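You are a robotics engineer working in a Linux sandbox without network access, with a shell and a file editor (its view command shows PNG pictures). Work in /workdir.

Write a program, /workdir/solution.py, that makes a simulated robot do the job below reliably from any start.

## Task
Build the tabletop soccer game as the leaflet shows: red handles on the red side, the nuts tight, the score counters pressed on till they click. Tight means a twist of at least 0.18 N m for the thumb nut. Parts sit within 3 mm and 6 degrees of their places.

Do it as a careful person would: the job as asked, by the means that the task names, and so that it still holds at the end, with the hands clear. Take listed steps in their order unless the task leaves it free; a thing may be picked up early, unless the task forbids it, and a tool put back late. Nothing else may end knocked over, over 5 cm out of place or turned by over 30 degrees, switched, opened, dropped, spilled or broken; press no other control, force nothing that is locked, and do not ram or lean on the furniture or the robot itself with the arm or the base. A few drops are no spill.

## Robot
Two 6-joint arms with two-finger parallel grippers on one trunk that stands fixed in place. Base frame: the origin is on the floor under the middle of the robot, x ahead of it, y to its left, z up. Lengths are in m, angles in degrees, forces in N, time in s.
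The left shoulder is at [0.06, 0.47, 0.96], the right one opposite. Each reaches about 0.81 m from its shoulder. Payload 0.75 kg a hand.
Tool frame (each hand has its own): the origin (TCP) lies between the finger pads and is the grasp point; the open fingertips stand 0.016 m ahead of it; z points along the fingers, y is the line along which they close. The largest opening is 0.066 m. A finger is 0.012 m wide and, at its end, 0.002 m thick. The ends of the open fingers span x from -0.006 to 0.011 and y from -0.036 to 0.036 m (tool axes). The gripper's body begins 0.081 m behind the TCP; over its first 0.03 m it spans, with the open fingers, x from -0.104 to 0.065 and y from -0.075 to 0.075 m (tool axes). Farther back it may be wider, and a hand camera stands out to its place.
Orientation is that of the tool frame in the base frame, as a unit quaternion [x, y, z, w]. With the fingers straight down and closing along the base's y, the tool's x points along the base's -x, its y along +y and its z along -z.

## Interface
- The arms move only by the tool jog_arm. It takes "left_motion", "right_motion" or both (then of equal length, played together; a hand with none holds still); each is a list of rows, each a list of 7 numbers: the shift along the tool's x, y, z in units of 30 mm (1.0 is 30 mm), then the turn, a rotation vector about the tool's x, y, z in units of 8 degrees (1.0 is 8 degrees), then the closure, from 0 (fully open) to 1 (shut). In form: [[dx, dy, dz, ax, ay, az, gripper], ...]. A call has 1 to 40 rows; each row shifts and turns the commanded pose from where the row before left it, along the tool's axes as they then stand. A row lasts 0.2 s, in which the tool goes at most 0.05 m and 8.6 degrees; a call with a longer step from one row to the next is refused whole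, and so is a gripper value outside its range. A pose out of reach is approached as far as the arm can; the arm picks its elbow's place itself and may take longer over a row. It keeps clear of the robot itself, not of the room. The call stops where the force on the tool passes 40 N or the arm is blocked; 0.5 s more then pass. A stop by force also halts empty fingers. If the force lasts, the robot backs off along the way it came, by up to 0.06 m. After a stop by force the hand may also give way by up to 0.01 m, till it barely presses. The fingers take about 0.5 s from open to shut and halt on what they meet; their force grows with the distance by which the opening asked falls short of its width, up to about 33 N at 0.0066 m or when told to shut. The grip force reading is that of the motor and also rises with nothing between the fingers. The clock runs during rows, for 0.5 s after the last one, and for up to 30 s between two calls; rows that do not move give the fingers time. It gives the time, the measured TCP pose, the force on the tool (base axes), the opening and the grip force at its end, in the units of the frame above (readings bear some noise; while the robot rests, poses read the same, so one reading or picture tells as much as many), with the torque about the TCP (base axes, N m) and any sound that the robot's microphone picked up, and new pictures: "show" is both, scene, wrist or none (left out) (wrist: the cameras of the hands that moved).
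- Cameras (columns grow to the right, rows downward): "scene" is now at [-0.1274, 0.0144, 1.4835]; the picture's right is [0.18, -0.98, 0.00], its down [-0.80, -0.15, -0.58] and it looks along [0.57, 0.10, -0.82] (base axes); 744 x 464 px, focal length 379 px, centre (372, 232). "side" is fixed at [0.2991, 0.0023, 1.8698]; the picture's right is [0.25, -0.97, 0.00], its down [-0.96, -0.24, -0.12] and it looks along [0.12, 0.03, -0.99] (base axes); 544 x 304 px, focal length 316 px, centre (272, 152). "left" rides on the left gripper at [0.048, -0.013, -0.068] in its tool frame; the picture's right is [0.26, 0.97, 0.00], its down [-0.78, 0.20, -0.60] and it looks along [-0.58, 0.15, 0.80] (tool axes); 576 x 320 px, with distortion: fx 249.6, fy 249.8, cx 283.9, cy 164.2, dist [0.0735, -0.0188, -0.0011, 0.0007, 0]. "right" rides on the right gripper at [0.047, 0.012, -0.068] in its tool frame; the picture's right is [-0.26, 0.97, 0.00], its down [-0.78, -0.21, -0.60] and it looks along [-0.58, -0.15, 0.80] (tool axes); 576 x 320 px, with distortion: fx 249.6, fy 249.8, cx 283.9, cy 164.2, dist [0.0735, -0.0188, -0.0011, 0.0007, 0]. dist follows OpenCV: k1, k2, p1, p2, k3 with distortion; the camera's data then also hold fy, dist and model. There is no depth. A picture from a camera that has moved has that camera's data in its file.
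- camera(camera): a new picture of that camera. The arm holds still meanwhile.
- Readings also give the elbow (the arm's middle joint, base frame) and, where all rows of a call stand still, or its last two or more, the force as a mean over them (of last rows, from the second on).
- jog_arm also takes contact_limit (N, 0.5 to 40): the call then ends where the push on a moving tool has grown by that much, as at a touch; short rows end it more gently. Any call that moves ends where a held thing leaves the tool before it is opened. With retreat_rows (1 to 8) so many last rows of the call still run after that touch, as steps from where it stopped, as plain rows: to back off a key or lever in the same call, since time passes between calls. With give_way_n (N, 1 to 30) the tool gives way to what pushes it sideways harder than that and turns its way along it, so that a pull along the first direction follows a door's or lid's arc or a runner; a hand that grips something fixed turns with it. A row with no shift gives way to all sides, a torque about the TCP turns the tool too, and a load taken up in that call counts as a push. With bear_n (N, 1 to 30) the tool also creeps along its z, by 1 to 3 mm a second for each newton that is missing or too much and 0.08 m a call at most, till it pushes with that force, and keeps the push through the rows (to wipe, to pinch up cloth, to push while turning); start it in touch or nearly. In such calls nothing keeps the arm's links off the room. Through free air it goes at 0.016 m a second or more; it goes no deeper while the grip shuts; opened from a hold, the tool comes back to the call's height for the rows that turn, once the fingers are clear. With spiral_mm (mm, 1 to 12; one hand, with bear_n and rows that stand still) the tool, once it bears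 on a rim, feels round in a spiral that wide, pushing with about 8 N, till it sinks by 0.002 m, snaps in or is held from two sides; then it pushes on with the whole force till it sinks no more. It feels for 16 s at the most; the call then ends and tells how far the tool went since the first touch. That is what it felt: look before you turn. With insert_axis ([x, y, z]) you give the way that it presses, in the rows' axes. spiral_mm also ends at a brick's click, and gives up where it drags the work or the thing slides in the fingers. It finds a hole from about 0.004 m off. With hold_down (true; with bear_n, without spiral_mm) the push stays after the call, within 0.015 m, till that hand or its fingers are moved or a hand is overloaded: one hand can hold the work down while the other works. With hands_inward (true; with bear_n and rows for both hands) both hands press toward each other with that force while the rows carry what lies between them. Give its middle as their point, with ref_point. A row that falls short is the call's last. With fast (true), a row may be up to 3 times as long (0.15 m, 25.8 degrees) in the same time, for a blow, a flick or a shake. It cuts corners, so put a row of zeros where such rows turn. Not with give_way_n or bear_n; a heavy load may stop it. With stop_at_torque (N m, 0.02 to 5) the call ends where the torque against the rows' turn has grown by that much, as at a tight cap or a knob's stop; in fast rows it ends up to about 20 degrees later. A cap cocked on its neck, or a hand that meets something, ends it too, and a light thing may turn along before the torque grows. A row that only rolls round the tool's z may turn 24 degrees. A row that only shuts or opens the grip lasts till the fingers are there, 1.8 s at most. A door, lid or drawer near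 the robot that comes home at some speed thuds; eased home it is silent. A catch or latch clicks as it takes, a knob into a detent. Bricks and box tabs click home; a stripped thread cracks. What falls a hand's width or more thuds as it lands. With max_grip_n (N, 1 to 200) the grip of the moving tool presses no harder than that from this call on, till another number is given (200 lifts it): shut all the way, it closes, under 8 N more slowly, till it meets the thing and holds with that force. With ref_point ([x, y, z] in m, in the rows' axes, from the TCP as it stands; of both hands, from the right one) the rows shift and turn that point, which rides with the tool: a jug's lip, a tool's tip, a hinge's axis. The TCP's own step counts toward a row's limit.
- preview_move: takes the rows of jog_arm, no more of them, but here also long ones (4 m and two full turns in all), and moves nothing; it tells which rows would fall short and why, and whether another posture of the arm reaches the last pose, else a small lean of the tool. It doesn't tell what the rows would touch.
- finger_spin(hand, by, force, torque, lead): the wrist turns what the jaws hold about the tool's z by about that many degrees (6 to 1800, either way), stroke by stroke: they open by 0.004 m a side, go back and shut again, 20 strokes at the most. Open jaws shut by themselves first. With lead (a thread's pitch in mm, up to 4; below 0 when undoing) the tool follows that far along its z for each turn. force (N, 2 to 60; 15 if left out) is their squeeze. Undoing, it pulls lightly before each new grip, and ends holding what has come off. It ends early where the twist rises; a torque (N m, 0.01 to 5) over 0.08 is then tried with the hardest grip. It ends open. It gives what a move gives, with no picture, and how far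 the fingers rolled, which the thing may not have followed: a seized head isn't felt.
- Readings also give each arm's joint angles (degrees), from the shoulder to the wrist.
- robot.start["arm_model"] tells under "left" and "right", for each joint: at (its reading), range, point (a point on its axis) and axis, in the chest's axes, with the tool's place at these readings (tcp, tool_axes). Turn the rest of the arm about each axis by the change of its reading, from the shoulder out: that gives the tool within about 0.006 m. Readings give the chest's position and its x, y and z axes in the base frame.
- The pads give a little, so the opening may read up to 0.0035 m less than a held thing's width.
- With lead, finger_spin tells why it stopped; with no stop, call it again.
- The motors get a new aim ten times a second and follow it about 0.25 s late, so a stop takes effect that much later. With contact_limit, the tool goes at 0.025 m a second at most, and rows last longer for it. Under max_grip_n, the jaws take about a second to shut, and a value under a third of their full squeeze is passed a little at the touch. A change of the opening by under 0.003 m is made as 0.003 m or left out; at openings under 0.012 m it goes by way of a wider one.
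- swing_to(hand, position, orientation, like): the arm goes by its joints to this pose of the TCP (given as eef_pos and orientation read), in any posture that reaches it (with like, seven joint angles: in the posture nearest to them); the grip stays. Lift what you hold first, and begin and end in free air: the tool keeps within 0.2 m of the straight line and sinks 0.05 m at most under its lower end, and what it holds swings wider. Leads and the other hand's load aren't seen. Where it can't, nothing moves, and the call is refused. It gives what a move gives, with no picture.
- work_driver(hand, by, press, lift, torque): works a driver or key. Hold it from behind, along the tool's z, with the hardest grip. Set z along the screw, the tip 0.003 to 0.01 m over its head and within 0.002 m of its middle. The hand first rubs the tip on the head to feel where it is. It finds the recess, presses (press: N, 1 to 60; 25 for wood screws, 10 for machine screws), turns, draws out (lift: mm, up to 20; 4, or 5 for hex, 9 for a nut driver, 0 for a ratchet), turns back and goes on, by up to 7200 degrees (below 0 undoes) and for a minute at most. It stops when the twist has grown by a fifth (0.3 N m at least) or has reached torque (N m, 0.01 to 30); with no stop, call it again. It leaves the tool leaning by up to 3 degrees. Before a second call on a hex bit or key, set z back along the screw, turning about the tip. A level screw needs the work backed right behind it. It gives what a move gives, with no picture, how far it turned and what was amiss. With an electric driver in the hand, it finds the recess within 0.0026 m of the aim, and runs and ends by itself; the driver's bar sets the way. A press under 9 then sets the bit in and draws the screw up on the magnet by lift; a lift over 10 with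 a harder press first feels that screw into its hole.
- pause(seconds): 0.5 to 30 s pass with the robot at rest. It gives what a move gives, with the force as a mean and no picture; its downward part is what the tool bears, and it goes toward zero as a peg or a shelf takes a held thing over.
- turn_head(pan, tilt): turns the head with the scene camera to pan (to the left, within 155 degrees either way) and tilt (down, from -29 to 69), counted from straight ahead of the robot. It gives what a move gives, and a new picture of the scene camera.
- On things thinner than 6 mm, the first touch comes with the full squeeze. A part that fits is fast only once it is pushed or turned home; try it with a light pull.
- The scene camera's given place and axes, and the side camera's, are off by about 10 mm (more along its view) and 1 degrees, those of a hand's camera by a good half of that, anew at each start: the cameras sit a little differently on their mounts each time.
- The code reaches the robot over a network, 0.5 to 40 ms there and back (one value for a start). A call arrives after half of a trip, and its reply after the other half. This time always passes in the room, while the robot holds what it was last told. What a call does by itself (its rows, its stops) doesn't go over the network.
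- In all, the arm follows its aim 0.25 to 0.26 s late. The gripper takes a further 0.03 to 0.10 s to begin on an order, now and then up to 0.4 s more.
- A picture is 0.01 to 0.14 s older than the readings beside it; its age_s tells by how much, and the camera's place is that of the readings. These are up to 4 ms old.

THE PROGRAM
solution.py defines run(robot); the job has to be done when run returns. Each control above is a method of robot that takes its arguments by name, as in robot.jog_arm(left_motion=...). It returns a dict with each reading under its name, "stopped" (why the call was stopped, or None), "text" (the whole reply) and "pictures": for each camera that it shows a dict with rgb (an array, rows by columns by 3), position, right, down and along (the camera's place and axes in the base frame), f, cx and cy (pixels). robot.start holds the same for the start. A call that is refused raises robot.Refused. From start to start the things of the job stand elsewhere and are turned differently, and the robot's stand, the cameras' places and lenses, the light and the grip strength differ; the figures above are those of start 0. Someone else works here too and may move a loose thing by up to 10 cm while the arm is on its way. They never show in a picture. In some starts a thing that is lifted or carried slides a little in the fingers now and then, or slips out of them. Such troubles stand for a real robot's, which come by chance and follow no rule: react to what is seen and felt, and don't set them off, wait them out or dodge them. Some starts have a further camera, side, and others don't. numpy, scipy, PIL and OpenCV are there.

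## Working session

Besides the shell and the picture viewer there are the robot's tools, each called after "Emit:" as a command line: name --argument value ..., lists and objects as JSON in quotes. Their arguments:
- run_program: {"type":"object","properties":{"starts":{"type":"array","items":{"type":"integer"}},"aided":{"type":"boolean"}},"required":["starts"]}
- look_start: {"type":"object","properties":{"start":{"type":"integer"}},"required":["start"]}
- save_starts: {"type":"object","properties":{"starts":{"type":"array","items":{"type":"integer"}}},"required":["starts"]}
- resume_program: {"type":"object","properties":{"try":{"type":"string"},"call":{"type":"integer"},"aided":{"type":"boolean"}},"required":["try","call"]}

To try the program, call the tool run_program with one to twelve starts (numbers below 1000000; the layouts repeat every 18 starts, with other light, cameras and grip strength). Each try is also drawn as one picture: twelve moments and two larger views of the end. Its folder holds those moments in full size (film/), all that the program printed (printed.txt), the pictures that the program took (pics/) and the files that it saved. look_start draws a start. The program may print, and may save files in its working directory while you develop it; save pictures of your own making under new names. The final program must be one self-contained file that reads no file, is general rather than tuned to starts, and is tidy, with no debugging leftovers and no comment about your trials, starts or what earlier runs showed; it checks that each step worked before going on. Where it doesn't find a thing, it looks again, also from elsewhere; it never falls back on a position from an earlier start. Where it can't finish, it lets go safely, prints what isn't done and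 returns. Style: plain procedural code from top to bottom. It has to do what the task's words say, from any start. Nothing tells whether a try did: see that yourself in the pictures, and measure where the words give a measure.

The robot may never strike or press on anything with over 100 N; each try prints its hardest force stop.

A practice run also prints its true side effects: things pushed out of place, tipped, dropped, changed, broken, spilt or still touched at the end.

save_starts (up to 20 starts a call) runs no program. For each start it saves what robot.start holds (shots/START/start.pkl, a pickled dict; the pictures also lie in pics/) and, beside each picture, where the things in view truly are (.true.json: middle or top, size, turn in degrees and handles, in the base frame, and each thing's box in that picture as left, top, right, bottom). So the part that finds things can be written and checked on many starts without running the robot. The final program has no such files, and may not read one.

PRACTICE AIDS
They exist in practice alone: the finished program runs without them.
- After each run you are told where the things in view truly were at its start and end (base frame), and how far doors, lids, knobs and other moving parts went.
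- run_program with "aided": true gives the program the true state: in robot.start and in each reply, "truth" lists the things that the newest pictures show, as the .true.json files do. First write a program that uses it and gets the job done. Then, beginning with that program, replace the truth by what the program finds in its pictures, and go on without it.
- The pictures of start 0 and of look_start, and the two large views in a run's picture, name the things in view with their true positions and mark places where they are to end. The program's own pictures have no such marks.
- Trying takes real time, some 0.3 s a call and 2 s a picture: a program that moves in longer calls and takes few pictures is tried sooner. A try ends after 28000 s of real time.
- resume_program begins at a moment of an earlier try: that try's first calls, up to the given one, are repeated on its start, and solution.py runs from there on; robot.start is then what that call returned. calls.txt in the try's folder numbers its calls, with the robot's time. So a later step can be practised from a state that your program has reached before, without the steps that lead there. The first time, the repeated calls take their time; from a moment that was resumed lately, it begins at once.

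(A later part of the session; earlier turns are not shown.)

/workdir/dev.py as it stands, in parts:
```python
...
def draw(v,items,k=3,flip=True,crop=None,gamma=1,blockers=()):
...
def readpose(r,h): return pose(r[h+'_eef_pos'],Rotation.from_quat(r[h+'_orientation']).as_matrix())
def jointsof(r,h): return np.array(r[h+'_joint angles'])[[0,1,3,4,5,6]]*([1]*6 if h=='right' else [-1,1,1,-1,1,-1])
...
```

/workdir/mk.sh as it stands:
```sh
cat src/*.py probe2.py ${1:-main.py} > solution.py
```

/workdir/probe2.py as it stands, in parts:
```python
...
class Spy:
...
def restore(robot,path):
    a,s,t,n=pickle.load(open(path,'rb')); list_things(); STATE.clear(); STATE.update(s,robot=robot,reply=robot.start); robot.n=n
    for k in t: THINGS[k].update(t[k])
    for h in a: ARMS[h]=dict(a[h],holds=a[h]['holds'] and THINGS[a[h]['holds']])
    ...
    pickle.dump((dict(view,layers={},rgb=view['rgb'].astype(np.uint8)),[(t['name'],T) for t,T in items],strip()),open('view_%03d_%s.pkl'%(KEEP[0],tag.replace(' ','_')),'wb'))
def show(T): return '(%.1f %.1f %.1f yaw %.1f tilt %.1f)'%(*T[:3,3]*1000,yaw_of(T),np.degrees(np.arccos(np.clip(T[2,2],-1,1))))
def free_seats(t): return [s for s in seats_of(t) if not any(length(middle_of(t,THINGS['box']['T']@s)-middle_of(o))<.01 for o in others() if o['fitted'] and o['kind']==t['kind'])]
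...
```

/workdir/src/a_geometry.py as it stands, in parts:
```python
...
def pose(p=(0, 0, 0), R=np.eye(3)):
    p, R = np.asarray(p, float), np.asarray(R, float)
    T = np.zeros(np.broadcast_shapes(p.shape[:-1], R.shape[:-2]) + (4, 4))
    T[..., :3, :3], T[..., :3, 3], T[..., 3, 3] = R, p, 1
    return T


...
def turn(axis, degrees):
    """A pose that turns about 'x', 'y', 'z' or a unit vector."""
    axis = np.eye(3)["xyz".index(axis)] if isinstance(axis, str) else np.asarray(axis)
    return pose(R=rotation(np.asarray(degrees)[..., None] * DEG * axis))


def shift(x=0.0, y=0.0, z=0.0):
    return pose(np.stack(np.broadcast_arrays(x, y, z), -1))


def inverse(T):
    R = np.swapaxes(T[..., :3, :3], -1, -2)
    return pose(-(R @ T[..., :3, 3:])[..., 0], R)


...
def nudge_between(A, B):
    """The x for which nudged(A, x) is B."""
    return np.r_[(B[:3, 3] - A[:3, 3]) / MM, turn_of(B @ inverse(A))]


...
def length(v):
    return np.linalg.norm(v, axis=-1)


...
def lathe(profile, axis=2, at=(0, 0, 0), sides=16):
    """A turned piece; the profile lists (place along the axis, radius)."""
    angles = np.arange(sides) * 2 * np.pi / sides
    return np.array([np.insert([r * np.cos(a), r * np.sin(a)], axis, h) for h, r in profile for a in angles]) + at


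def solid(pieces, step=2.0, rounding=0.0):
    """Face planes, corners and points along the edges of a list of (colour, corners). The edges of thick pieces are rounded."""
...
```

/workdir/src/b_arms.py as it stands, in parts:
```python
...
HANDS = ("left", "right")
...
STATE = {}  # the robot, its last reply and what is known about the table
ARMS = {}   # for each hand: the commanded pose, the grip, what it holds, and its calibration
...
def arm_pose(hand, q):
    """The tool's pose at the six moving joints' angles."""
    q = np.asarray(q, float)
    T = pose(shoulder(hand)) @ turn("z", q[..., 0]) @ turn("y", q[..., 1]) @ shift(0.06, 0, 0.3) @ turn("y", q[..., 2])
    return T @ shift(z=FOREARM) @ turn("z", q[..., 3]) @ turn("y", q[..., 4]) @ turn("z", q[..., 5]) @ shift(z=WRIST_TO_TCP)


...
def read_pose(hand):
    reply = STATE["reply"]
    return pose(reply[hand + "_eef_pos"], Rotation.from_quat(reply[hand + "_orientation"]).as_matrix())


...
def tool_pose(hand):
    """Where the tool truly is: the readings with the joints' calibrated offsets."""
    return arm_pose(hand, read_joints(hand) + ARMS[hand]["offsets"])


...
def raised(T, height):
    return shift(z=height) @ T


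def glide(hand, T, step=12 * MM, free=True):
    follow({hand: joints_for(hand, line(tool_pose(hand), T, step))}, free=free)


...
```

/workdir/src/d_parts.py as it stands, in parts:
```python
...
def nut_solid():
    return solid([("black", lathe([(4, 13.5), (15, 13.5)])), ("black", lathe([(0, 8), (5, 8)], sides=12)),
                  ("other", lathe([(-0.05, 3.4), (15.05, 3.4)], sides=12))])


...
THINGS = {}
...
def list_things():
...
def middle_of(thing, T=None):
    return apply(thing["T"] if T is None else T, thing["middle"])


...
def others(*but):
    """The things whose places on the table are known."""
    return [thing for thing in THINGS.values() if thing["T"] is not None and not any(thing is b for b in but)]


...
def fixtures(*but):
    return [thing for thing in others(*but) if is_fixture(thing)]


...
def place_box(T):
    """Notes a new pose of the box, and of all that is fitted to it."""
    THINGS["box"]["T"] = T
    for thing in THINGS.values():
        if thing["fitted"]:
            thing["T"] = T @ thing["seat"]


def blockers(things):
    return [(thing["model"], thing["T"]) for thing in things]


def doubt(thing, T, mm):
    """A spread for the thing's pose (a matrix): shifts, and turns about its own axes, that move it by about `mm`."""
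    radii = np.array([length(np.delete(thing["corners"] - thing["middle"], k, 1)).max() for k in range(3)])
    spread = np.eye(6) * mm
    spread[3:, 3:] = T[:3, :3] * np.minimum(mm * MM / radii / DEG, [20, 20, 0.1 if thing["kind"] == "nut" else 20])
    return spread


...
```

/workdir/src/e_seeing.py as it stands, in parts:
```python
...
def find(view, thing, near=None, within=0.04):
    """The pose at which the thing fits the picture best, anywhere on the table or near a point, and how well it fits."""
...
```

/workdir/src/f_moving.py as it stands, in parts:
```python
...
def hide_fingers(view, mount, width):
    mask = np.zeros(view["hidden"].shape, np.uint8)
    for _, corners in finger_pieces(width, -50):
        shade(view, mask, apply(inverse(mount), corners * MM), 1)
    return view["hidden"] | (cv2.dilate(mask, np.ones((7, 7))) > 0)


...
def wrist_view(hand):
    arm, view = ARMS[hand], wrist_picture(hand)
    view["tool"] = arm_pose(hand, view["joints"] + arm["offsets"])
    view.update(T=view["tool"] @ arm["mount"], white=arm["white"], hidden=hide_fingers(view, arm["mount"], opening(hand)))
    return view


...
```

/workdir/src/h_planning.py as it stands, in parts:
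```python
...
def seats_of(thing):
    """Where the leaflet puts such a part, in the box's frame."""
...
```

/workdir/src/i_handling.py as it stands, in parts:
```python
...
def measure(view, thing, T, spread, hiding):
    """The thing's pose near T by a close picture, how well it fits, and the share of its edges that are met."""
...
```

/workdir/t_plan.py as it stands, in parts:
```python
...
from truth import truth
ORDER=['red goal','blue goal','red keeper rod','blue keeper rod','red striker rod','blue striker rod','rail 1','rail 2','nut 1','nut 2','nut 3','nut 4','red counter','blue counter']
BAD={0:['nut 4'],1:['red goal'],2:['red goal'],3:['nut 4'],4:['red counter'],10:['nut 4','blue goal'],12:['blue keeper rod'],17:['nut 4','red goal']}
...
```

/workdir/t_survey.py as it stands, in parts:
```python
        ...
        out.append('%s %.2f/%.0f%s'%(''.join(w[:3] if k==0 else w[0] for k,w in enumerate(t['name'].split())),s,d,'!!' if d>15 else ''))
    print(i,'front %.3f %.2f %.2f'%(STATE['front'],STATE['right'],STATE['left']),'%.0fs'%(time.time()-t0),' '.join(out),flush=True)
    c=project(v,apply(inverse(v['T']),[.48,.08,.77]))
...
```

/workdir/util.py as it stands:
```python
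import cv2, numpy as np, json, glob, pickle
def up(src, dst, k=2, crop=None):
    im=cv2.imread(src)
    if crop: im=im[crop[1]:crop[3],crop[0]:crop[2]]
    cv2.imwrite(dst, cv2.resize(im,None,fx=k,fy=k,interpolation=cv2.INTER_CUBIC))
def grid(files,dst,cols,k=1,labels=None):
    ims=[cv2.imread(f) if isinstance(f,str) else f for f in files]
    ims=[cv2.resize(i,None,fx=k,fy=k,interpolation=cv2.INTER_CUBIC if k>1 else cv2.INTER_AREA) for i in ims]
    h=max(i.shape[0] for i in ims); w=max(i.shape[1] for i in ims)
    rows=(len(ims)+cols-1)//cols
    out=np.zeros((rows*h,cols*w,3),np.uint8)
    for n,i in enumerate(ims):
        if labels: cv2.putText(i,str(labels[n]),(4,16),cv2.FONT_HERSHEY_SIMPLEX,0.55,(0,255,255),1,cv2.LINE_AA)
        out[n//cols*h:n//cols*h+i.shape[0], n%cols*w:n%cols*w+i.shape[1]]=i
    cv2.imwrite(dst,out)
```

View /workdir/v/v.png

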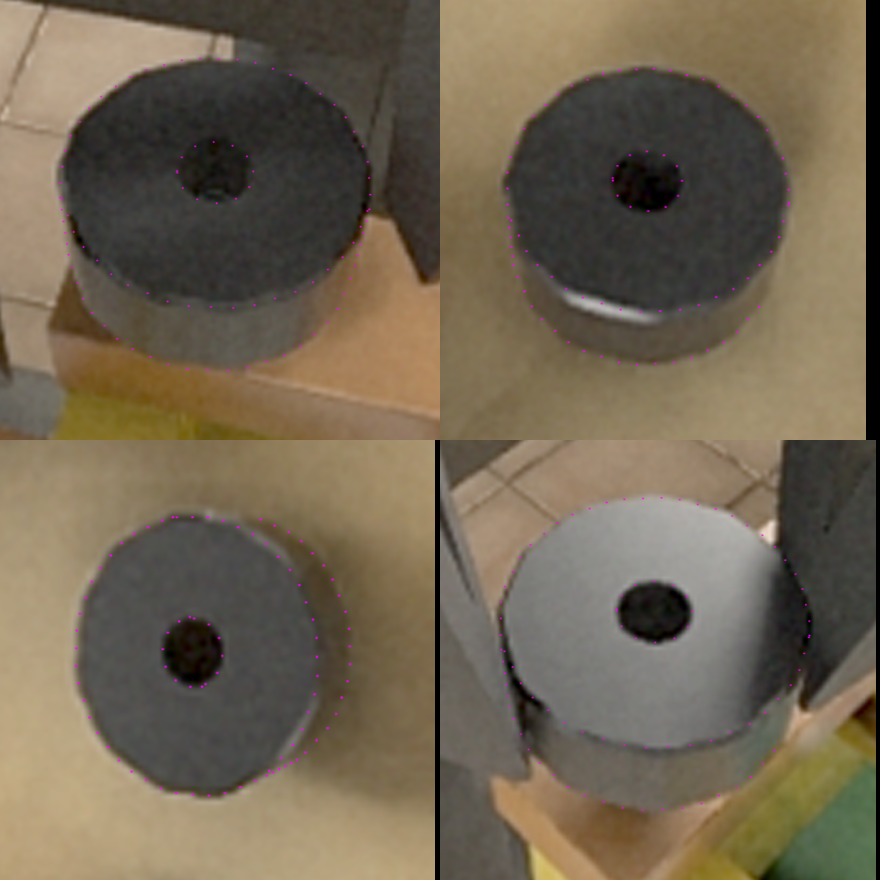

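```bash
cd /workdir; cat > t.py <<'E'
from dev import *
list_things()
def load(f):
    v,items,st=pickle.load(open(f,'rb')); v['rgb']=v['rgb'].astype(np.float32); return v,items,st
spins=sorted(glob.glob('runs/028*/view_*spin.pkl'))
others_=sorted(glob.glob('runs/028*/view_*_nut*.pkl'))
box=THINGS['box']; nut=THINGS['nut 1']
ref=[]
for f in spins:
    v,items,st=load(f)
    for n,t in st.items(): THINGS[n].update(t)
    B=box['T']; seat=min(seats_of(nut),key=lambda s:length((B@s-items[0][1])[:3,3]))
    B=shift(*((items[0][1]-B@seat)[:2,3]))@B; place_box(B)
    T,fit,met=measure(v,box,B,np.diag([1.5,1.5,.7,.2,.2,.4]),blockers(fixtures(box))+[(nut['model'],items[0][1])])
    ref.append(T@seat); print(round(fit,2),round(met,2),(T@seat)[:3,3]*1000)
for r,rd in ((13.5,0),(13.5,.8),(13.3,0),(13.3,.8),(13.1,0)):
    nut['model']=solid([("black", lathe([(4, r), (15, r)])), ("black", lathe([(0, 8), (5, 8)], sides=12)),("other", lathe([(-0.05, 3.4), (15.05, 3.4)], sides=12))],rounding=rd)
    print(r,rd)
    for f,R in list(zip(spins,ref))[-3:]:
        v,items,st=load(f); P,fit,met=measure(v,nut,items[0][1],np.diag([2,2,1,.5,.5,.01]),())
        print('   spin',round(fit,2),round(met,2),(P-R)[:3,3]*1000)
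    for f in others_:
        v,items,st=load(f)
        if 'sight' in f: v['hidden']=hide_fingers(dict(v,hidden=v['hidden']&False),inverse(v['tool'])@v['T'],.026)
        P,fit,met=measure(v,nut,items[0][1],doubt(nut,items[0][1],2),())
        print('   ',f[-18:],round(fit,2),round(met,2),P[:3,3]*1000 if len(items)<2 else (P-items[1][1]@seat)[:3,3]*1000)
E
python t.py
```

```text
0.76 0.78 [255.02 -40.06 820.25]
0.77 0.81 [254.86 -40.56 820.34]
0.78 0.81 [254.95 -41.   820.44]
0.78 0.76 [254.79 -41.1  820.16]
0.78 0.83 [254.88 -41.35 820.48]
0.77 0.8 [254.86 -42.48 820.28]
0.78 0.77 [254.96 -44.71 820.48]
0.76 0.79 [255.14 -44.72 820.46]
13.5 0
   spin 0.72 0.72 [-0.63 -0.11 -0.32]
   spin 0.74 0.75 [-0.69 -0.15 -1.33]
   spin 0.74 0.73 [-0.75 -0.2  -1.88]
    049_look_nut_1.pkl 0.78 0.94 [ 338.61 -193.74  745.45]
    50_hover_nut_1.pkl 0.81 0.88 [ 339.92 -193.78  745.6 ]
    51_sight_nut_1.pkl 0.61 0.88 [-2.59 -3.18 52.8 ]
    52_sight_nut_1.pkl 0.56 0.9 [-1.21 -0.55 27.8 ]
    53_sight_nut_1.pkl 0.59 0.93 [ 1.14 -3.78  7.  ]
    54_sight_nut_1.pkl 0.55 0.87 [-1.03 -2.45  7.24]
    55_sight_nut_1.pkl 0.56 0.95 [-0.4   0.23  4.43]
13.5 0.8
   spin 0.72 0.67 [-0.06  0.04  0.65]
   spin 0.74 0.74 [-0.13 -0.07 -0.35]
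   spin 0.73 0.69 [ 0.03 -0.06 -0.62]
    049_look_nut_1.pkl 0.78 0.93 [ 338.86 -193.94  746.64]
    50_hover_nut_1.pkl 0.81 0.87 [ 339.73 -193.78  747.  ]
    51_sight_nut_1.pkl 0.61 0.88 [-2.2  -3.73 54.14]
    52_sight_nut_1.pkl 0.56 0.85 [-0.86 -0.93 28.95]
    53_sight_nut_1.pkl 0.59 0.9 [ 1.47 -4.21  8.19]
    54_sight_nut_1.pkl 0.55 0.86 [-0.66 -2.89  8.46]
    55_sight_nut_1.pkl 0.56 0.88 [ 0.03 -0.26  5.73]
13.3 0
   spin 0.73 0.69 [-0.09 -0.    0.48]
   spin 0.74 0.72 [-0.19 -0.04 -0.57]
   spin 0.74 0.72 [-0.26 -0.09 -1.13]
    049_look_nut_1.pkl 0.78 0.94 [ 338.99 -194.1   746.72]
    50_hover_nut_1.pkl 0.82 0.87 [ 339.48 -193.39  746.76]
    51_sight_nut_1.pkl 0.61 0.86 [-2.3  -3.32 53.38]
    52_sight_nut_1.pkl 0.56 0.9 [-0.82 -0.97 28.68]
    53_sight_nut_1.pkl 0.59 0.92 [ 1.51 -4.22  7.9 ]
    54_sight_nut_1.pkl 0.55 0.87 [-0.64 -2.88  8.13]
    55_sight_nut_1.pkl 0.56 0.93 [-0.1  -0.19  5.28]
13.3 0.8
   spin 0.72 0.69 [0.49 0.14 1.47]
   spin 0.74 0.72 [0.46 0.05 0.51]
   spin 0.73 0.71 [0.5  0.01 0.09]
    049_look_nut_1.pkl 0.79 0.94 [ 339.26 -194.27  748.03]
    50_hover_nut_1.pkl 0.8 0.86 [ 339.01 -192.93  748.28]
    51_sight_nut_1.pkl 0.61 0.85 [-1.86 -3.86 54.73]
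    52_sight_nut_1.pkl 0.56 0.88 [-0.39 -1.44 29.92]
    53_sight_nut_1.pkl 0.59 0.93 [ 1.88 -4.67  9.12]
    54_sight_nut_1.pkl 0.55 0.9 [-0.22 -3.39  9.43]
    55_sight_nut_1.pkl 0.57 0.91 [ 0.37 -0.71  6.61]
13.1 0
   spin 0.73 0.65 [0.45 0.06 1.27]
   spin 0.74 0.69 [ 0.24 -0.01  0.07]
   spin 0.74 0.76 [ 0.23  0.01 -0.4 ]
    049_look_nut_1.pkl 0.78 0.93 [ 339.34 -194.44  748.04]
    50_hover_nut_1.pkl 0.81 0.86 [ 338.97 -193.08  747.89]
    51_sight_nut_1.pkl 0.6 0.92 [-1.91 -3.73 54.27]
    52_sight_nut_1.pkl 0.56 0.9 [-0.42 -1.39 29.57]
    53_sight_nut_1.pkl 0.59 0.92 [ 1.89 -4.63  8.79]
    54_sight_nut_1.pkl 0.55 0.87 [-0.24 -3.32  9.05]
    55_sight_nut_1.pkl 0.56 0.95 [ 0.31 -0.64  6.21]
```

```bash
cd /workdir; awk '/checkpoint rail_2/,/stroke/' runs/028_start14/printed.txt | cut -c1-170
```

```text
== checkpoint rail_2 call 470 clock 912.9 cpu 134
look nut 1 [(np.float32(0.77), np.float64(0.86)), (np.float32(0.78), np.float64(0.97))] [  4.1   0.4  -3.4  12.9 -18.6 104.1] (338.4 -193.7 745.1 yaw 142.6 tilt 1.7)
plan nut 1 right 0.0 2 0 (254.4 -40.1 820.0 yaw -30.7 tilt 0.0) True
hover nut 1 0.81 0.88 [ 1.5 -0.1  0.5  3.4  2.7  0. ]
  down [ 0.2 -0.   0.9 -0.1  0.1 -0.3]
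  shut 0.0253 [0.2, -0.3, -0.4]
  in hand 0.6 0.89 [ 0.2 -0.4 -1.  -0.4 -0.1  0.1]
  box 0.75 0.87 [0.9 0.3 1.3 0.1 0.3 0.1]
  in hand 0.55 0.91 [-0.   0.1 -0.1 -0.3 -0.1  0. ]
  box 0.72 0.87 [-0.3 -0.2 -0.4 -0.  -0.1 -0. ]
    feel 1.5/2 0.7/7 2.1/9 drift [-0.5 -1.4]
  in hand 0.59 0.95 [-0.1 -0.   0.1 -0.1 -0.1  0. ]
  box 0.71 0.89 [ 0.1  0.  -0.3 -0.  -0.   0. ]
  try [0. 0.] landed [ 2.1 -1.8  6.9] under rim 2.1 [-0.4  0.3 -0.3]
    feel 0.5/2 0.1/4 1.3/6 2.5/6 3.7/7 drift [-0.6 -0.7]
  in hand 0.55 0.86 [-0.   0.  -0.  -0.1 -0.3  0. ]
  box 0.7 0.89 [-0.5  0.2  0.1  0.  -0.1 -0. ]
  try [0. 0.] landed [-0.2 -1.5  6.9] under rim 2.1 [0.1 0.4 0.1]
    feel -0.7/1 0.0/2 0.6/1 0.9/2 0.7/8 drift [-0.5  0.7]
  in hand 0.55 0.89 [ 0.4 -0.   0.  -0.   2.   0. ]
  box 0.71 0.87 [ 0.  -0.2 -0.2 -0.  -0.   0. ]
  try [0. 0.] landed [-1.4  1.4  4.1] under rim 4.9 [-1.1 -1.4 -0.2]
  nut 0.76 0.76 [-0.49 -0.38  3.26] tool [ 0.64  0.33 21.06]
    stroke 3.8 0.0259 [2.8, 2.3, 4.4] 0.05 [ 0.55  0.35 18.88]
```

```bash
cd /workdir; sed -i 's/return solid(\[("black", lathe(\[(4, 13.5), (15, 13.5)\]))/return solid([("black", lathe([(4, 13.4), (15, 13.4)]))/; s/("other", lathe(\[(-0.05, 3.4), (15.05, 3.4)\], sides=12))\])/("other", lathe([(-0.05, 3.4), (15.05, 3.4)], sides=12))], rounding=0.8)/' src/d_parts.py; grep -A3 "def nut_solid" src/d_parts.py; cat > t.py <<'E'
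from dev import *
list_things()
def load(f):
    v,items,st=pickle.load(open(f,'rb')); v['rgb']=v['rgb'].astype(np.float32); return v,items,st
box=THINGS['box']; nut=THINGS['nut 1']
for f in sorted(glob.glob('runs/028*/view_*sight_nut*.pkl')):
    v,items,st=load(f); B=items[1][1]
    seat=min(seats_of(nut),key=lambda s:length((B@s-items[0][1])[:3,3]))
    print(f[-20:],(items[0][1]-B@seat)[:3,3]*1000,(inverse(v['tool'])@items[0][1])[:3,3]*1000,v['tool'][:3,3]*1000,(B@seat)[:3,3]*1000)
E
python t.py
```

```text
def nut_solid():
    return solid([("black", lathe([(4, 13.4), (15, 13.4)])), ("black", lathe([(0, 8), (5, 8)], sides=12)),
                  ("other", lathe([(-0.05, 3.4), (15.05, 3.4)], sides=12))], rounding=0.8)

_051_sight_nut_1.pkl [-2.54 -3.26 52.95] [ 0.3  -0.37 20.44] [252.19 -43.05 894.65] [255.25 -39.74 821.25]
_052_sight_nut_1.pkl [-1.18 -0.4  27.69] [ 0.29 -0.31 20.35] [253.35 -40.6  868.93] [254.98 -39.95 820.89]
_053_sight_nut_1.pkl [ 1.16 -3.73  6.98] [ 0.23 -0.31 20.42] [255.79 -43.82 848.01] [255.08 -39.91 820.61]
_054_sight_nut_1.pkl [-1.01 -2.39  7.22] [ 0.19 -0.28 20.39] [253.1  -42.42 848.3 ] [254.61 -39.74 820.7 ]
_055_sight_nut_1.pkl [-0.49  0.3   4.35] [ 0.55 -0.31 20.41] [253.29 -39.7  845.26] [254.64 -39.9  820.51]
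```

```bash
cd /workdir; cat > m_x.py <<'E'
def run(robot):
    robot=Spy(robot); restore(robot,'/workdir/runs/028_start14/ck_nut_1.pkl')
    for hand in ('right','left'):
      print(hand,(ARMS[hand]['given mount'][:3,3]*1000))
      for k in range(3):
        v=wrist_view(hand); p=STATE['reply']['pictures'][hand]
        print(nudge_between(v['tool'],tool_pose(hand)),(inverse(read_pose(hand))@pose(p['position']))[:3,3]*1000,STATE['reply'][hand+'_eef_pos'],p['position'])
        glide(hand,raised(tool_pose(hand),.02)@turn('z',-60))
E
sh mk.sh m_x.py
```

```text
(no output)
```

Emit:
resume_program --try "028_start14" --call 652

```text
start 14: the program crashed; ended at 1204 s after 2 calls; force stops 0; side effects: none; picture: runs/032_start14/film.png
truly, at the start (base frame, m): soccer game box middle [0.445, 0.08, 0.784], turned -90.0 degrees; red keeper rod middle [0.413, 0.375, 0.787], turned -99.0 degrees; blue striker rod middle [0.43, 0.48, 0.787], turned -99.0 degrees; red striker rod middle [0.404, 0.32, 0.787], turned -99.0 degrees; blue keeper rod middle [0.421, 0.426, 0.787], turned -99.0 degrees; red goal middle [0.533, -0.221, 0.783], turned -18.0 degrees; top rail middle [0.435, -0.298, 0.762], turned 0.0 degrees; blue goal middle [0.429, -0.226, 0.783], turned 99.0 degrees; top rail middle [0.435, -0.352, 0.762], turned 0.0 degrees; red score counter middle [0.351, -0.126, 0.756], turned 101.0 degrees; thumb nut middle [0.57, -0.147, 0.755], turned -90.0 degrees; thumb nut middle [0.51, -0.147, 0.755], turned -90.0 degrees; blue score counter middle [0.291, -0.231, 0.756], turned -7.0 degrees; thumb nut middle [0.61, -0.303, 0.749], turned -121.0 degrees; thumb nut middle [0.335, -0.195, 0.755], turned -98.0 degrees; soccer parts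 board middle [0.435, -0.25, 0.748], turned -90.0 degrees
truly, at the end (base frame, m): soccer game box middle [0.334, 0.079, 0.784], turned -90.0 degrees; red keeper rod middle [0.316, 0.177, 0.785], turned -91.0 degrees; blue striker rod middle [0.358, 0.11, 0.785], turned 90.0 degrees; red striker rod middle [0.315, 0.048, 0.785], turned -90.0 degrees; blue keeper rod middle [0.358, -0.018, 0.785], turned 90.0 degrees; red goal middle [0.335, 0.223, 0.785], turned -91.0 degrees; top rail middle [0.416, 0.078, 0.814], turned 90.0 degrees; blue goal middle [0.333, -0.064, 0.785], turned 90.0 degrees; top rail middle [0.254, 0.08, 0.814], turned 90.0 degrees; red score counter middle [0.351, -0.126, 0.756], turned 102.0 degrees; thumb nut middle [0.57, -0.147, 0.755], turned -90.0 degrees; thumb nut middle [0.51, -0.147, 0.755], turned -90.0 degrees; blue score counter middle [0.291, -0.231, 0.756], turned 14.0 degrees; thumb nut middle [0.61, -0.303, 0.749], turned -121.0 degrees; thumb nut middle [0.252, -0.045, 0.827], turned 67.0 degrees; soccer parts board middle [0.435, -0.25, 0.748], turned -90.0 degrees
right [ 47.12  11.99 -67.4 ]
[-0.9   1.04 -0.4   0.04  0.14 -0.08] [ 47.44  13.12 -67.91] [0.2536, -0.0508, 0.8596] [ 0.31 -0.05  0.93]
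clock: 1203.6
left_eef_pos: [0.3006, 0.501, 1.0533]
left_orientation: [-0.005, 1.0, 0.017, 0.011]
left_ft_force: [0.2, 0.5, 0.9]
left_wrist_torque: [-0.01, -0.01, 0.01]
left_opening: 0.0658
left_grasp_force: 0.0
left_joint angles: [-5.8, -22.9, 0.0, 114.2, -1.9, 87.4, -5.3]
left_elbow: [-0.0021, 0.464, 1.2589]
right_eef_pos: [0.2543, -0.0502, 0.8742]
right_orientation: [0.871, 0.491, -0.016, -0.008]
right_ft_force: [0.4, -0.7, -3.7]
right_wrist_torque: [0.12, -0.01, 0.0]
right_opening: 0.0453
right_grasp_force: 0.0
right_joint angles: [64.4, 27.8, 0.0, 86.6, 1.9, 66.6, -175.3]
right_elbow: [0.1431, -0.2961, 1.1979]
right hand out of reach, approached as far as the arm can: row 10 (row 10: joint 6 at its end (1 is at the shoulder); short by 0.002 m and 4.0 degrees)
right joints allow a turn about the tool's z of: [350.0, 0.0]
chest position: [0.0002, -0.0001, 0.96]
chest axes: [[1.0, 0.0, 0.0], [0.0, 1.0, 0.0], [0.0, 0.0, 1.0]]
head pan, tilt: [4.9, 49.9]
Traceback (most recent call last):
  File "solution.py", line 1719, in run
    glide(hand,raised(tool_pose(hand),.02)@turn('z',-60))
    ~~~~~^^^^^^^^^^^^^^^^^^^^^^^^^^^^^^^^^^^^^^^^^^^^^^^^
  File "solution.py", line 303, in glide
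    follow({hand: joints_for(hand, line(tool_pose(hand), T, step))}, free=free)
    ~~~~~~^^^^^^^^^^^^^^^^^^^^^^^^^^^^^^^^^^^^^^^^^^^^^^^^^^^^^^^^^^^^^^^^^^^^^
  File "solution.py", line 276, in follow
    command({hand: commands_for(hand, path, rest) for hand, path in paths.items()})
    ~~~~~~~^^^^^^^^^^^^^^^^^^^^^^^^^^^^^^^^^^^^^^^^^^^^^^^^^^^^^^^^^^^^^^^^^^^^^^^^
  File "solution.py", line 267, in command
    raise RuntimeError("the arm was stopped: %s" % (reply["stopped"] or "a row fell short"))
RuntimeError: the arm was stopped: a row fell short
```

```bash
cd /workdir; cat > m_x.py <<'E'
def run(robot):
    robot=Spy(robot); restore(robot,'/workdir/runs/028_start14/ck_nut_1.pkl')
    for hand in ('right','left'):
      print(hand,(ARMS[hand]['given mount'][:3,3]*1000))
      for k in range(7):
        v=wrist_view(hand); p=STATE['reply']['pictures'][hand]
        print(nudge_between(v['tool'],tool_pose(hand)),(inverse(read_pose(hand))@pose(p['position']))[:3,3]*1000,p['age_s'])
        if k%3: glide(hand,raised(tool_pose(hand),.01)@turn('z',25))
E
sh mk.sh m_x.py; python - <<'E'
import pickle,numpy as np
from dev import *
for i in range(0,18,2):
    s=pickle.load(open(f'shots/{i}/start.pkl','rb'))
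    print(i,[((inverse(readpose(s,h))@pose(s['pictures'][h]['position']))[:3,3]*1000) for h in HANDS])
E
```

```text
0 [array([ 46.81, -13.18, -68.38]), array([ 47.51,  12.12, -67.84])]
2 [array([ 48.12, -11.81, -68.34]), array([ 47.3 ,  12.88, -67.58])]
4 [array([ 47.78, -12.01, -68.14]), array([ 47.02,  13.05, -67.63])]
6 [array([ 47.92, -13.55, -68.53]), array([ 47.98,  12.58, -68.07])]
8 [array([ 46.29, -12.91, -68.67]), array([ 47.68,  12.25, -67.41])]
10 [array([ 48.21, -13.18, -68.48]), array([ 47.74,  12.63, -67.77])]
12 [array([ 48.26, -11.75, -68.52]), array([ 47.58,  12.75, -67.72])]
14 [array([ 43.29, -11.87, -64.25]), array([ 47.28,  12.15, -67.52])]
16 [array([ 46.45, -12.22, -68.26]), array([ 47.27,  12.14, -67.72])]
```

Emit:
resume_program --try "028_start14" --call 652

```text
start 14: the program ran to its end; ended at 1232 s after 22 calls; force stops 0; side effects: none; picture: runs/033_start14/film.png
truly, at the start (base frame, m): soccer game box middle [0.445, 0.08, 0.784], turned -90.0 degrees; red keeper rod middle [0.413, 0.375, 0.787], turned -99.0 degrees; blue striker rod middle [0.43, 0.48, 0.787], turned -99.0 degrees; red striker rod middle [0.404, 0.32, 0.787], turned -99.0 degrees; blue keeper rod middle [0.421, 0.426, 0.787], turned -99.0 degrees; red goal middle [0.533, -0.221, 0.783], turned -18.0 degrees; top rail middle [0.435, -0.298, 0.762], turned 0.0 degrees; blue goal middle [0.429, -0.226, 0.783], turned 99.0 degrees; top rail middle [0.435, -0.352, 0.762], turned 0.0 degrees; red score counter middle [0.351, -0.126, 0.756], turned 101.0 degrees; thumb nut middle [0.57, -0.147, 0.755], turned -90.0 degrees; thumb nut middle [0.51, -0.147, 0.755], turned -90.0 degrees; blue score counter middle [0.291, -0.231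, 0.756], turned -7.0 degrees; thumb nut middle [0.61, -0.303, 0.749], turned -121.0 degrees; thumb nut middle [0.335, -0.195, 0.755], turned -98.0 degrees; soccer parts board middle [0.435, -0.25, 0.748], turned -90.0 degrees
truly, at the end (base frame, m): soccer game box middle [0.334, 0.079, 0.784], turned -90.0 degrees; red keeper rod middle [0.316, 0.177, 0.785], turned -91.0 degrees; blue striker rod middle [0.358, 0.11, 0.785], turned 90.0 degrees; red striker rod middle [0.315, 0.048, 0.785], turned -90.0 degrees; blue keeper rod middle [0.358, -0.018, 0.785], turned 90.0 degrees; red goal middle [0.335, 0.223, 0.785], turned -91.0 degrees; top rail middle [0.416, 0.078, 0.814], turned 90.0 degrees; blue goal middle [0.333, -0.064, 0.785], turned 90.0 degrees; top rail middle [0.254, 0.08, 0.814], turned 90.0 degrees; red score counter middle [0.351, -0.126, 0.756], turned 102.0 degrees; thumb nut middle [0.57, -0.147, 0.755], turned -90.0 degrees; thumb nut middle [0.51, -0.147, 0.755], turned -90.0 degrees; blue score counter middle [0.291, -0.231, 0.756], turned 14.0 degrees; thumb nut middle [0.61, -0.303, 0.749], turned -121.0 degrees; thumb nut middle [0.252, -0.045, 0.827], turned 67.0 degrees; soccer parts board middle [0.435, -0.25, 0.748], turned -90.0 degrees
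right [ 47.12  11.99 -67.4 ]
[-0.9   1.04 -0.4   0.04  0.14 -0.08] [ 47.44  13.12 -67.91] 0.031
[-0.81  1.04 -0.49  0.04  0.14 -0.08] [ 47.34  13.08 -68.01] 0.027
[-0.62  1.18 -0.25  0.1   0.06 -0.11] [ 47.73  12.93 -67.73] 0.042
[-0.02  1.21 -0.45  0.16 -0.06 -0.03] [ 47.66  12.84 -67.91] 0.046
[-0.02  1.21 -0.36  0.16 -0.06 -0.03] [ 47.66  12.84 -67.81] 0.045
[ 0.26  1.09 -0.3   0.09 -0.1  -0.03] [ 47.8   12.68 -67.73] 0.027
[ 0.65  0.96 -0.15 -0.02 -0.12  0.  ] [ 47.97  12.7  -67.5 ] 0.032
left [ 43.29 -11.87 -64.25]
[-0.05 -0.18 -0.04  0.01 -0.03  0.11] [ 43.23 -11.6  -64.3 ] 0.031
[-0.05 -0.18 -0.04  0.01 -0.03  0.11] [ 43.23 -11.6  -64.3 ] 0.04
[ 0.17 -0.67 -0.1   0.12 -0.02  0.04] [ 43.77 -11.16 -64.33] 0.055
[-0.38 -0.82  0.31  0.11 -0.03  0.07] [ 43.75 -10.92 -63.88] 0.026
[-0.39 -0.82  0.3   0.11 -0.01  0.07] [ 43.75 -10.92 -63.88] 0.045
[-0.88 -1.27  0.35  0.07 -0.13  0.04] [ 44.3  -10.5  -63.85] 0.05
[-1.37 -1.13  0.03  0.03 -0.12 -0.06] [ 44.65 -10.62 -64.14] 0.045
```

```bash
cd /workdir; ls -la runs/*/log.pkl | awk '{print $5,$9}' | head -14; cat > t.py <<'E'
from dev import *
for f in sorted(glob.glob('runs/00*/log.pkl')):
    L=pickle.load(open(f,'rb'))
    for h in HANDS:
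        R=[r[4] for r in L if isinstance(r[4],dict) and h in r[4].get('pictures',{}) and h+'_eef_pos' in r[4]]
        if len(R)<6: continue
        E=np.array([readpose(r,h) for r in R]); C=np.array([r['pictures'][h]['position'] for r in R]); F=np.array([arm_pose(h,jointsof(r,h)) for r in R])
        for name,P in (('eef',E),('fk',F)):
            A=np.concatenate([np.c_[T[:3,:3],np.eye(3)] for T in P]); y=(C-P[:,:3,3]).ravel()*1000
            x=np.linalg.lstsq(np.vstack([A,np.c_[np.zeros((3,3)),np.eye(3)*.05]]),np.r_[y,0,0,0],rcond=None)[0]
            print(f[5:16],h,len(R),name,x,'res',(A@x-y).reshape(-1,3).std(0))
        d=(E-F)[:,:3,3]*1000; print('   eef-fk',d.mean(0),d.std(0))
E
python t.py
```

```text
21129932 runs/004_start10/log.pkl
5568398 runs/005_start14/log.pkl
24822097 runs/006_start14/log.pkl
4626996 runs/007_start14/log.pkl
36590794 runs/009_start14/log.pkl
1040033 runs/010_start0/log.pkl
1040026 runs/010_start1/log.pkl
1040027 runs/010_start2/log.pkl
1040030 runs/010_start3/log.pkl
1040030 runs/010_start4/log.pkl
1040034 runs/010_start5/log.pkl
1040028 runs/010_start6/log.pkl
1040025 runs/010_start7/log.pkl
1040035 runs/010_start8/log.pkl
004_start10 left 10 eef [ 47.46 -12.69 -68.06  -0.61  -1.01   0.27] res [0.09 0.16 0.16]
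004_start10 left 10 fk [ 47.49 -12.63 -68.17  -0.99  -0.8    0.49] res [0.15 0.23 0.26]
   eef-fk [-0.39  0.31  0.31] [0.21 0.24 0.22]
004_start10 right 26 eef [ 47.45  12.41 -67.93  -0.4    0.24  -0.26] res [0.16 0.14 0.21]
004_start10 right 26 fk [ 47.59  12.47 -68.03  -0.66   0.     0.11] res [0.27 0.24 0.32]
   eef-fk [-0.38 -0.3   0.43] [0.24 0.24 0.39]
006_start14 left 22 eef [ 44.42 -11.67 -63.35   1.12   0.1    0.68] res [0.14 0.17 0.16]
006_start14 left 22 fk [ 44.39 -11.75 -63.88   0.84   0.24   0.63] res [0.19 0.18 0.29]
   eef-fk [-0.41  0.17  0.49] [0.26 0.21 0.35]
006_start14 right 22 eef [ 47.49  12.64 -67.91   0.06  -0.39  -0.22] res [0.13 0.18 0.1 ]
006_start14 right 22 fk [ 47.47  12.67 -68.4   -0.09  -0.59  -0.29] res [0.19 0.23 0.21]
   eef-fk [-0.27 -0.37  0.39] [0.28 0.18 0.25]
007_start14 left 8 eef [ 44.95 -11.94 -62.86   1.14  -0.4    1.13] res [0.2  0.11 0.14]
007_start14 left 8 fk [ 44.66 -12.22 -67.06   1.23   0.12  -2.53] res [0.22 0.24 0.29]
   eef-fk [-0.18  0.21  0.59] [0.21 0.23 0.2 ]
009_start14 left 35 eef [ 44.46 -11.69 -63.65   1.22   0.12   0.46] res [0.15 0.18 0.15]
009_start14 left 35 fk [ 44.45 -11.74 -63.73   0.81   0.22   0.6 ] res [0.17 0.25 0.23]
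   eef-fk [-0.41  0.08  0.26] [0.21 0.29 0.28]
009_start14 right 25 eef [ 47.53  12.61 -67.93   0.08  -0.36  -0.2 ] res [0.16 0.14 0.11]
009_start14 right 25 fk [ 47.58  12.62 -68.1   -0.19  -0.52   0.04] res [0.25 0.18 0.3 ]
   eef-fk [-0.31 -0.2   0.43] [0.25 0.2  0.29]
```

```bash
cd /workdir
cat > t.py <<'E'
from dev import *
list_things()
def load(f):
    v,items,st=pickle.load(open(f,'rb')); v['rgb']=v['rgb'].astype(np.float32); return v,items,st
import collections
true=collections.defaultdict(list); false=collections.defaultdict(list); twin=[]
fs=sorted(glob.glob('runs/028*/view_*look*.pkl')+glob.glob('runs/031*/view_*look*.pkl'))
rng=np.random.default_rng(0)
for f in fs:
    v,items,st=load(f)
    for n,t in st.items(): THINGS[n].update(t)
    STATE.update(front=.24,left=.8,right=-.6)
    t=THINGS[items[0][0]]; T0=items[0][1]; t['T']=T0; hid=blockers(others(t))
    t0=time.time(); T,fit,met=measure(v,t,T0,doubt(t,T0,2),hid); true[t['kind']].append(fit+.5*met); dt=time.time()-t0
    for k in range(2):
        a=rng.uniform(0,7); S=shift(.05*np.cos(a),.05*np.sin(a))@T0
        T,fit,met=measure(v,t,S,doubt(t,S,6),hid+[(t['model'],T0)])
        if length((T-T0)[:3,3])>.015: false[t['kind']].append(fit+.5*met)
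    if t['kind']=='rod':
        o=THINGS[t['name'].replace('keeper','X').replace('striker','keeper').replace('X','striker')]
        T,fit,met=measure(v,o,T0,doubt(t,T0,2),hid); twin.append(fit+.5*met)
    t0=time.time()
    for n in ('nut 4','red counter'):
        o=THINGS[n]
        if o is t: continue
        T=find(v,o,middle_of(t),.14)[0]
        if T is not None:
            T,fit,met=measure(v,o,T,doubt(o,T,2),blockers(others(o)))
            (true if min(length(middle_of(o,T)-middle_of(p)) for p in others() if p['kind']==o['kind'])<.015 else false)['find '+o['kind']].append(fit+.5*met)
    print('%.1f %.1f'%(dt,time.time()-t0),end=' | ')
print()
for k in sorted(set(true)|set(false)): print(k,np.sort(true[k]),np.sort(false[k]))
print(np.array(twin))
E
python t.py
```

```text
1.3 3.7 | 1.2 2.3 | 1.4 3.4 | 1.4 1.6 | 1.4 1.0 | 1.4 2.4 | 1.7 0.8 | 1.0 1.8 | 1.5 1.7 | 1.5 1.6 | 0.9 4.4 | 1.4 4.9 | 1.9 4.3 | 1.3 2.8 | 1.1 2.5 | 1.0 2.0 | 1.1 1.9 | 
counter [0.82 0.93 0.98 0.99 1.01 1.06] [0.64 0.95]
find counter [0.83 0.96 0.98 1.07 1.09] [0.3  0.37 0.68]
find nut [0.7  1.04 1.22 1.24 1.24] [0.54 0.62 0.68 0.69 0.84 0.89 0.89 0.92 0.92 0.94 0.95 1.  ]
goal [1.11 1.28 1.29] [0.5  0.56 0.61 0.92]
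nut [1.26] [0.73]
rail [1.02 1.02 1.14] [0.72 0.79 0.97 0.99 1.07]
rod [0.89 0.91 0.91 0.97] [0.48 0.56 0.72]
[0.73 0.72 0.79 0.78]
```

```bash
cd /workdir; cat > t.py <<'E'
from dev import *
list_things()
def load(f):
    v,items,st=pickle.load(open(f,'rb')); v['rgb']=v['rgb'].astype(np.float32); return v,items,st
fs=sorted(glob.glob('runs/028*/view_*look*.pkl')+glob.glob('runs/031*/view_*look*.pkl')); ims=[]
for f in fs:
    v,items,st=load(f)
    for n,t in st.items(): THINGS[n].update(t)
    STATE.update(front=.24,left=.8,right=-.6)
    t=THINGS[items[0][0]]; T0=items[0][1]; t['T']=T0
    o=THINGS['nut 4']
    T=find(v,o,middle_of(t),.14)[0]
    if T is not None:
        T,fit,met=measure(v,o,T,doubt(o,T,2),blockers(others(o)))
        im=cv2.resize(draw(v,[(o['model'],T)],4,crop='auto',gamma=.7),(220,200)); cv2.putText(im,'%.2f %.2f'%(fit,met),(3,15),0,.5,(0,255,0),2); cv2.putText(im,'%d %d %d'%tuple(middle_of(o,T)*1000),(3,195),0,.5,(0,255,0),2); ims.append(im)
grid(ims,'v/v.png',6)
E
python t.py
```

```text
(no output)
```

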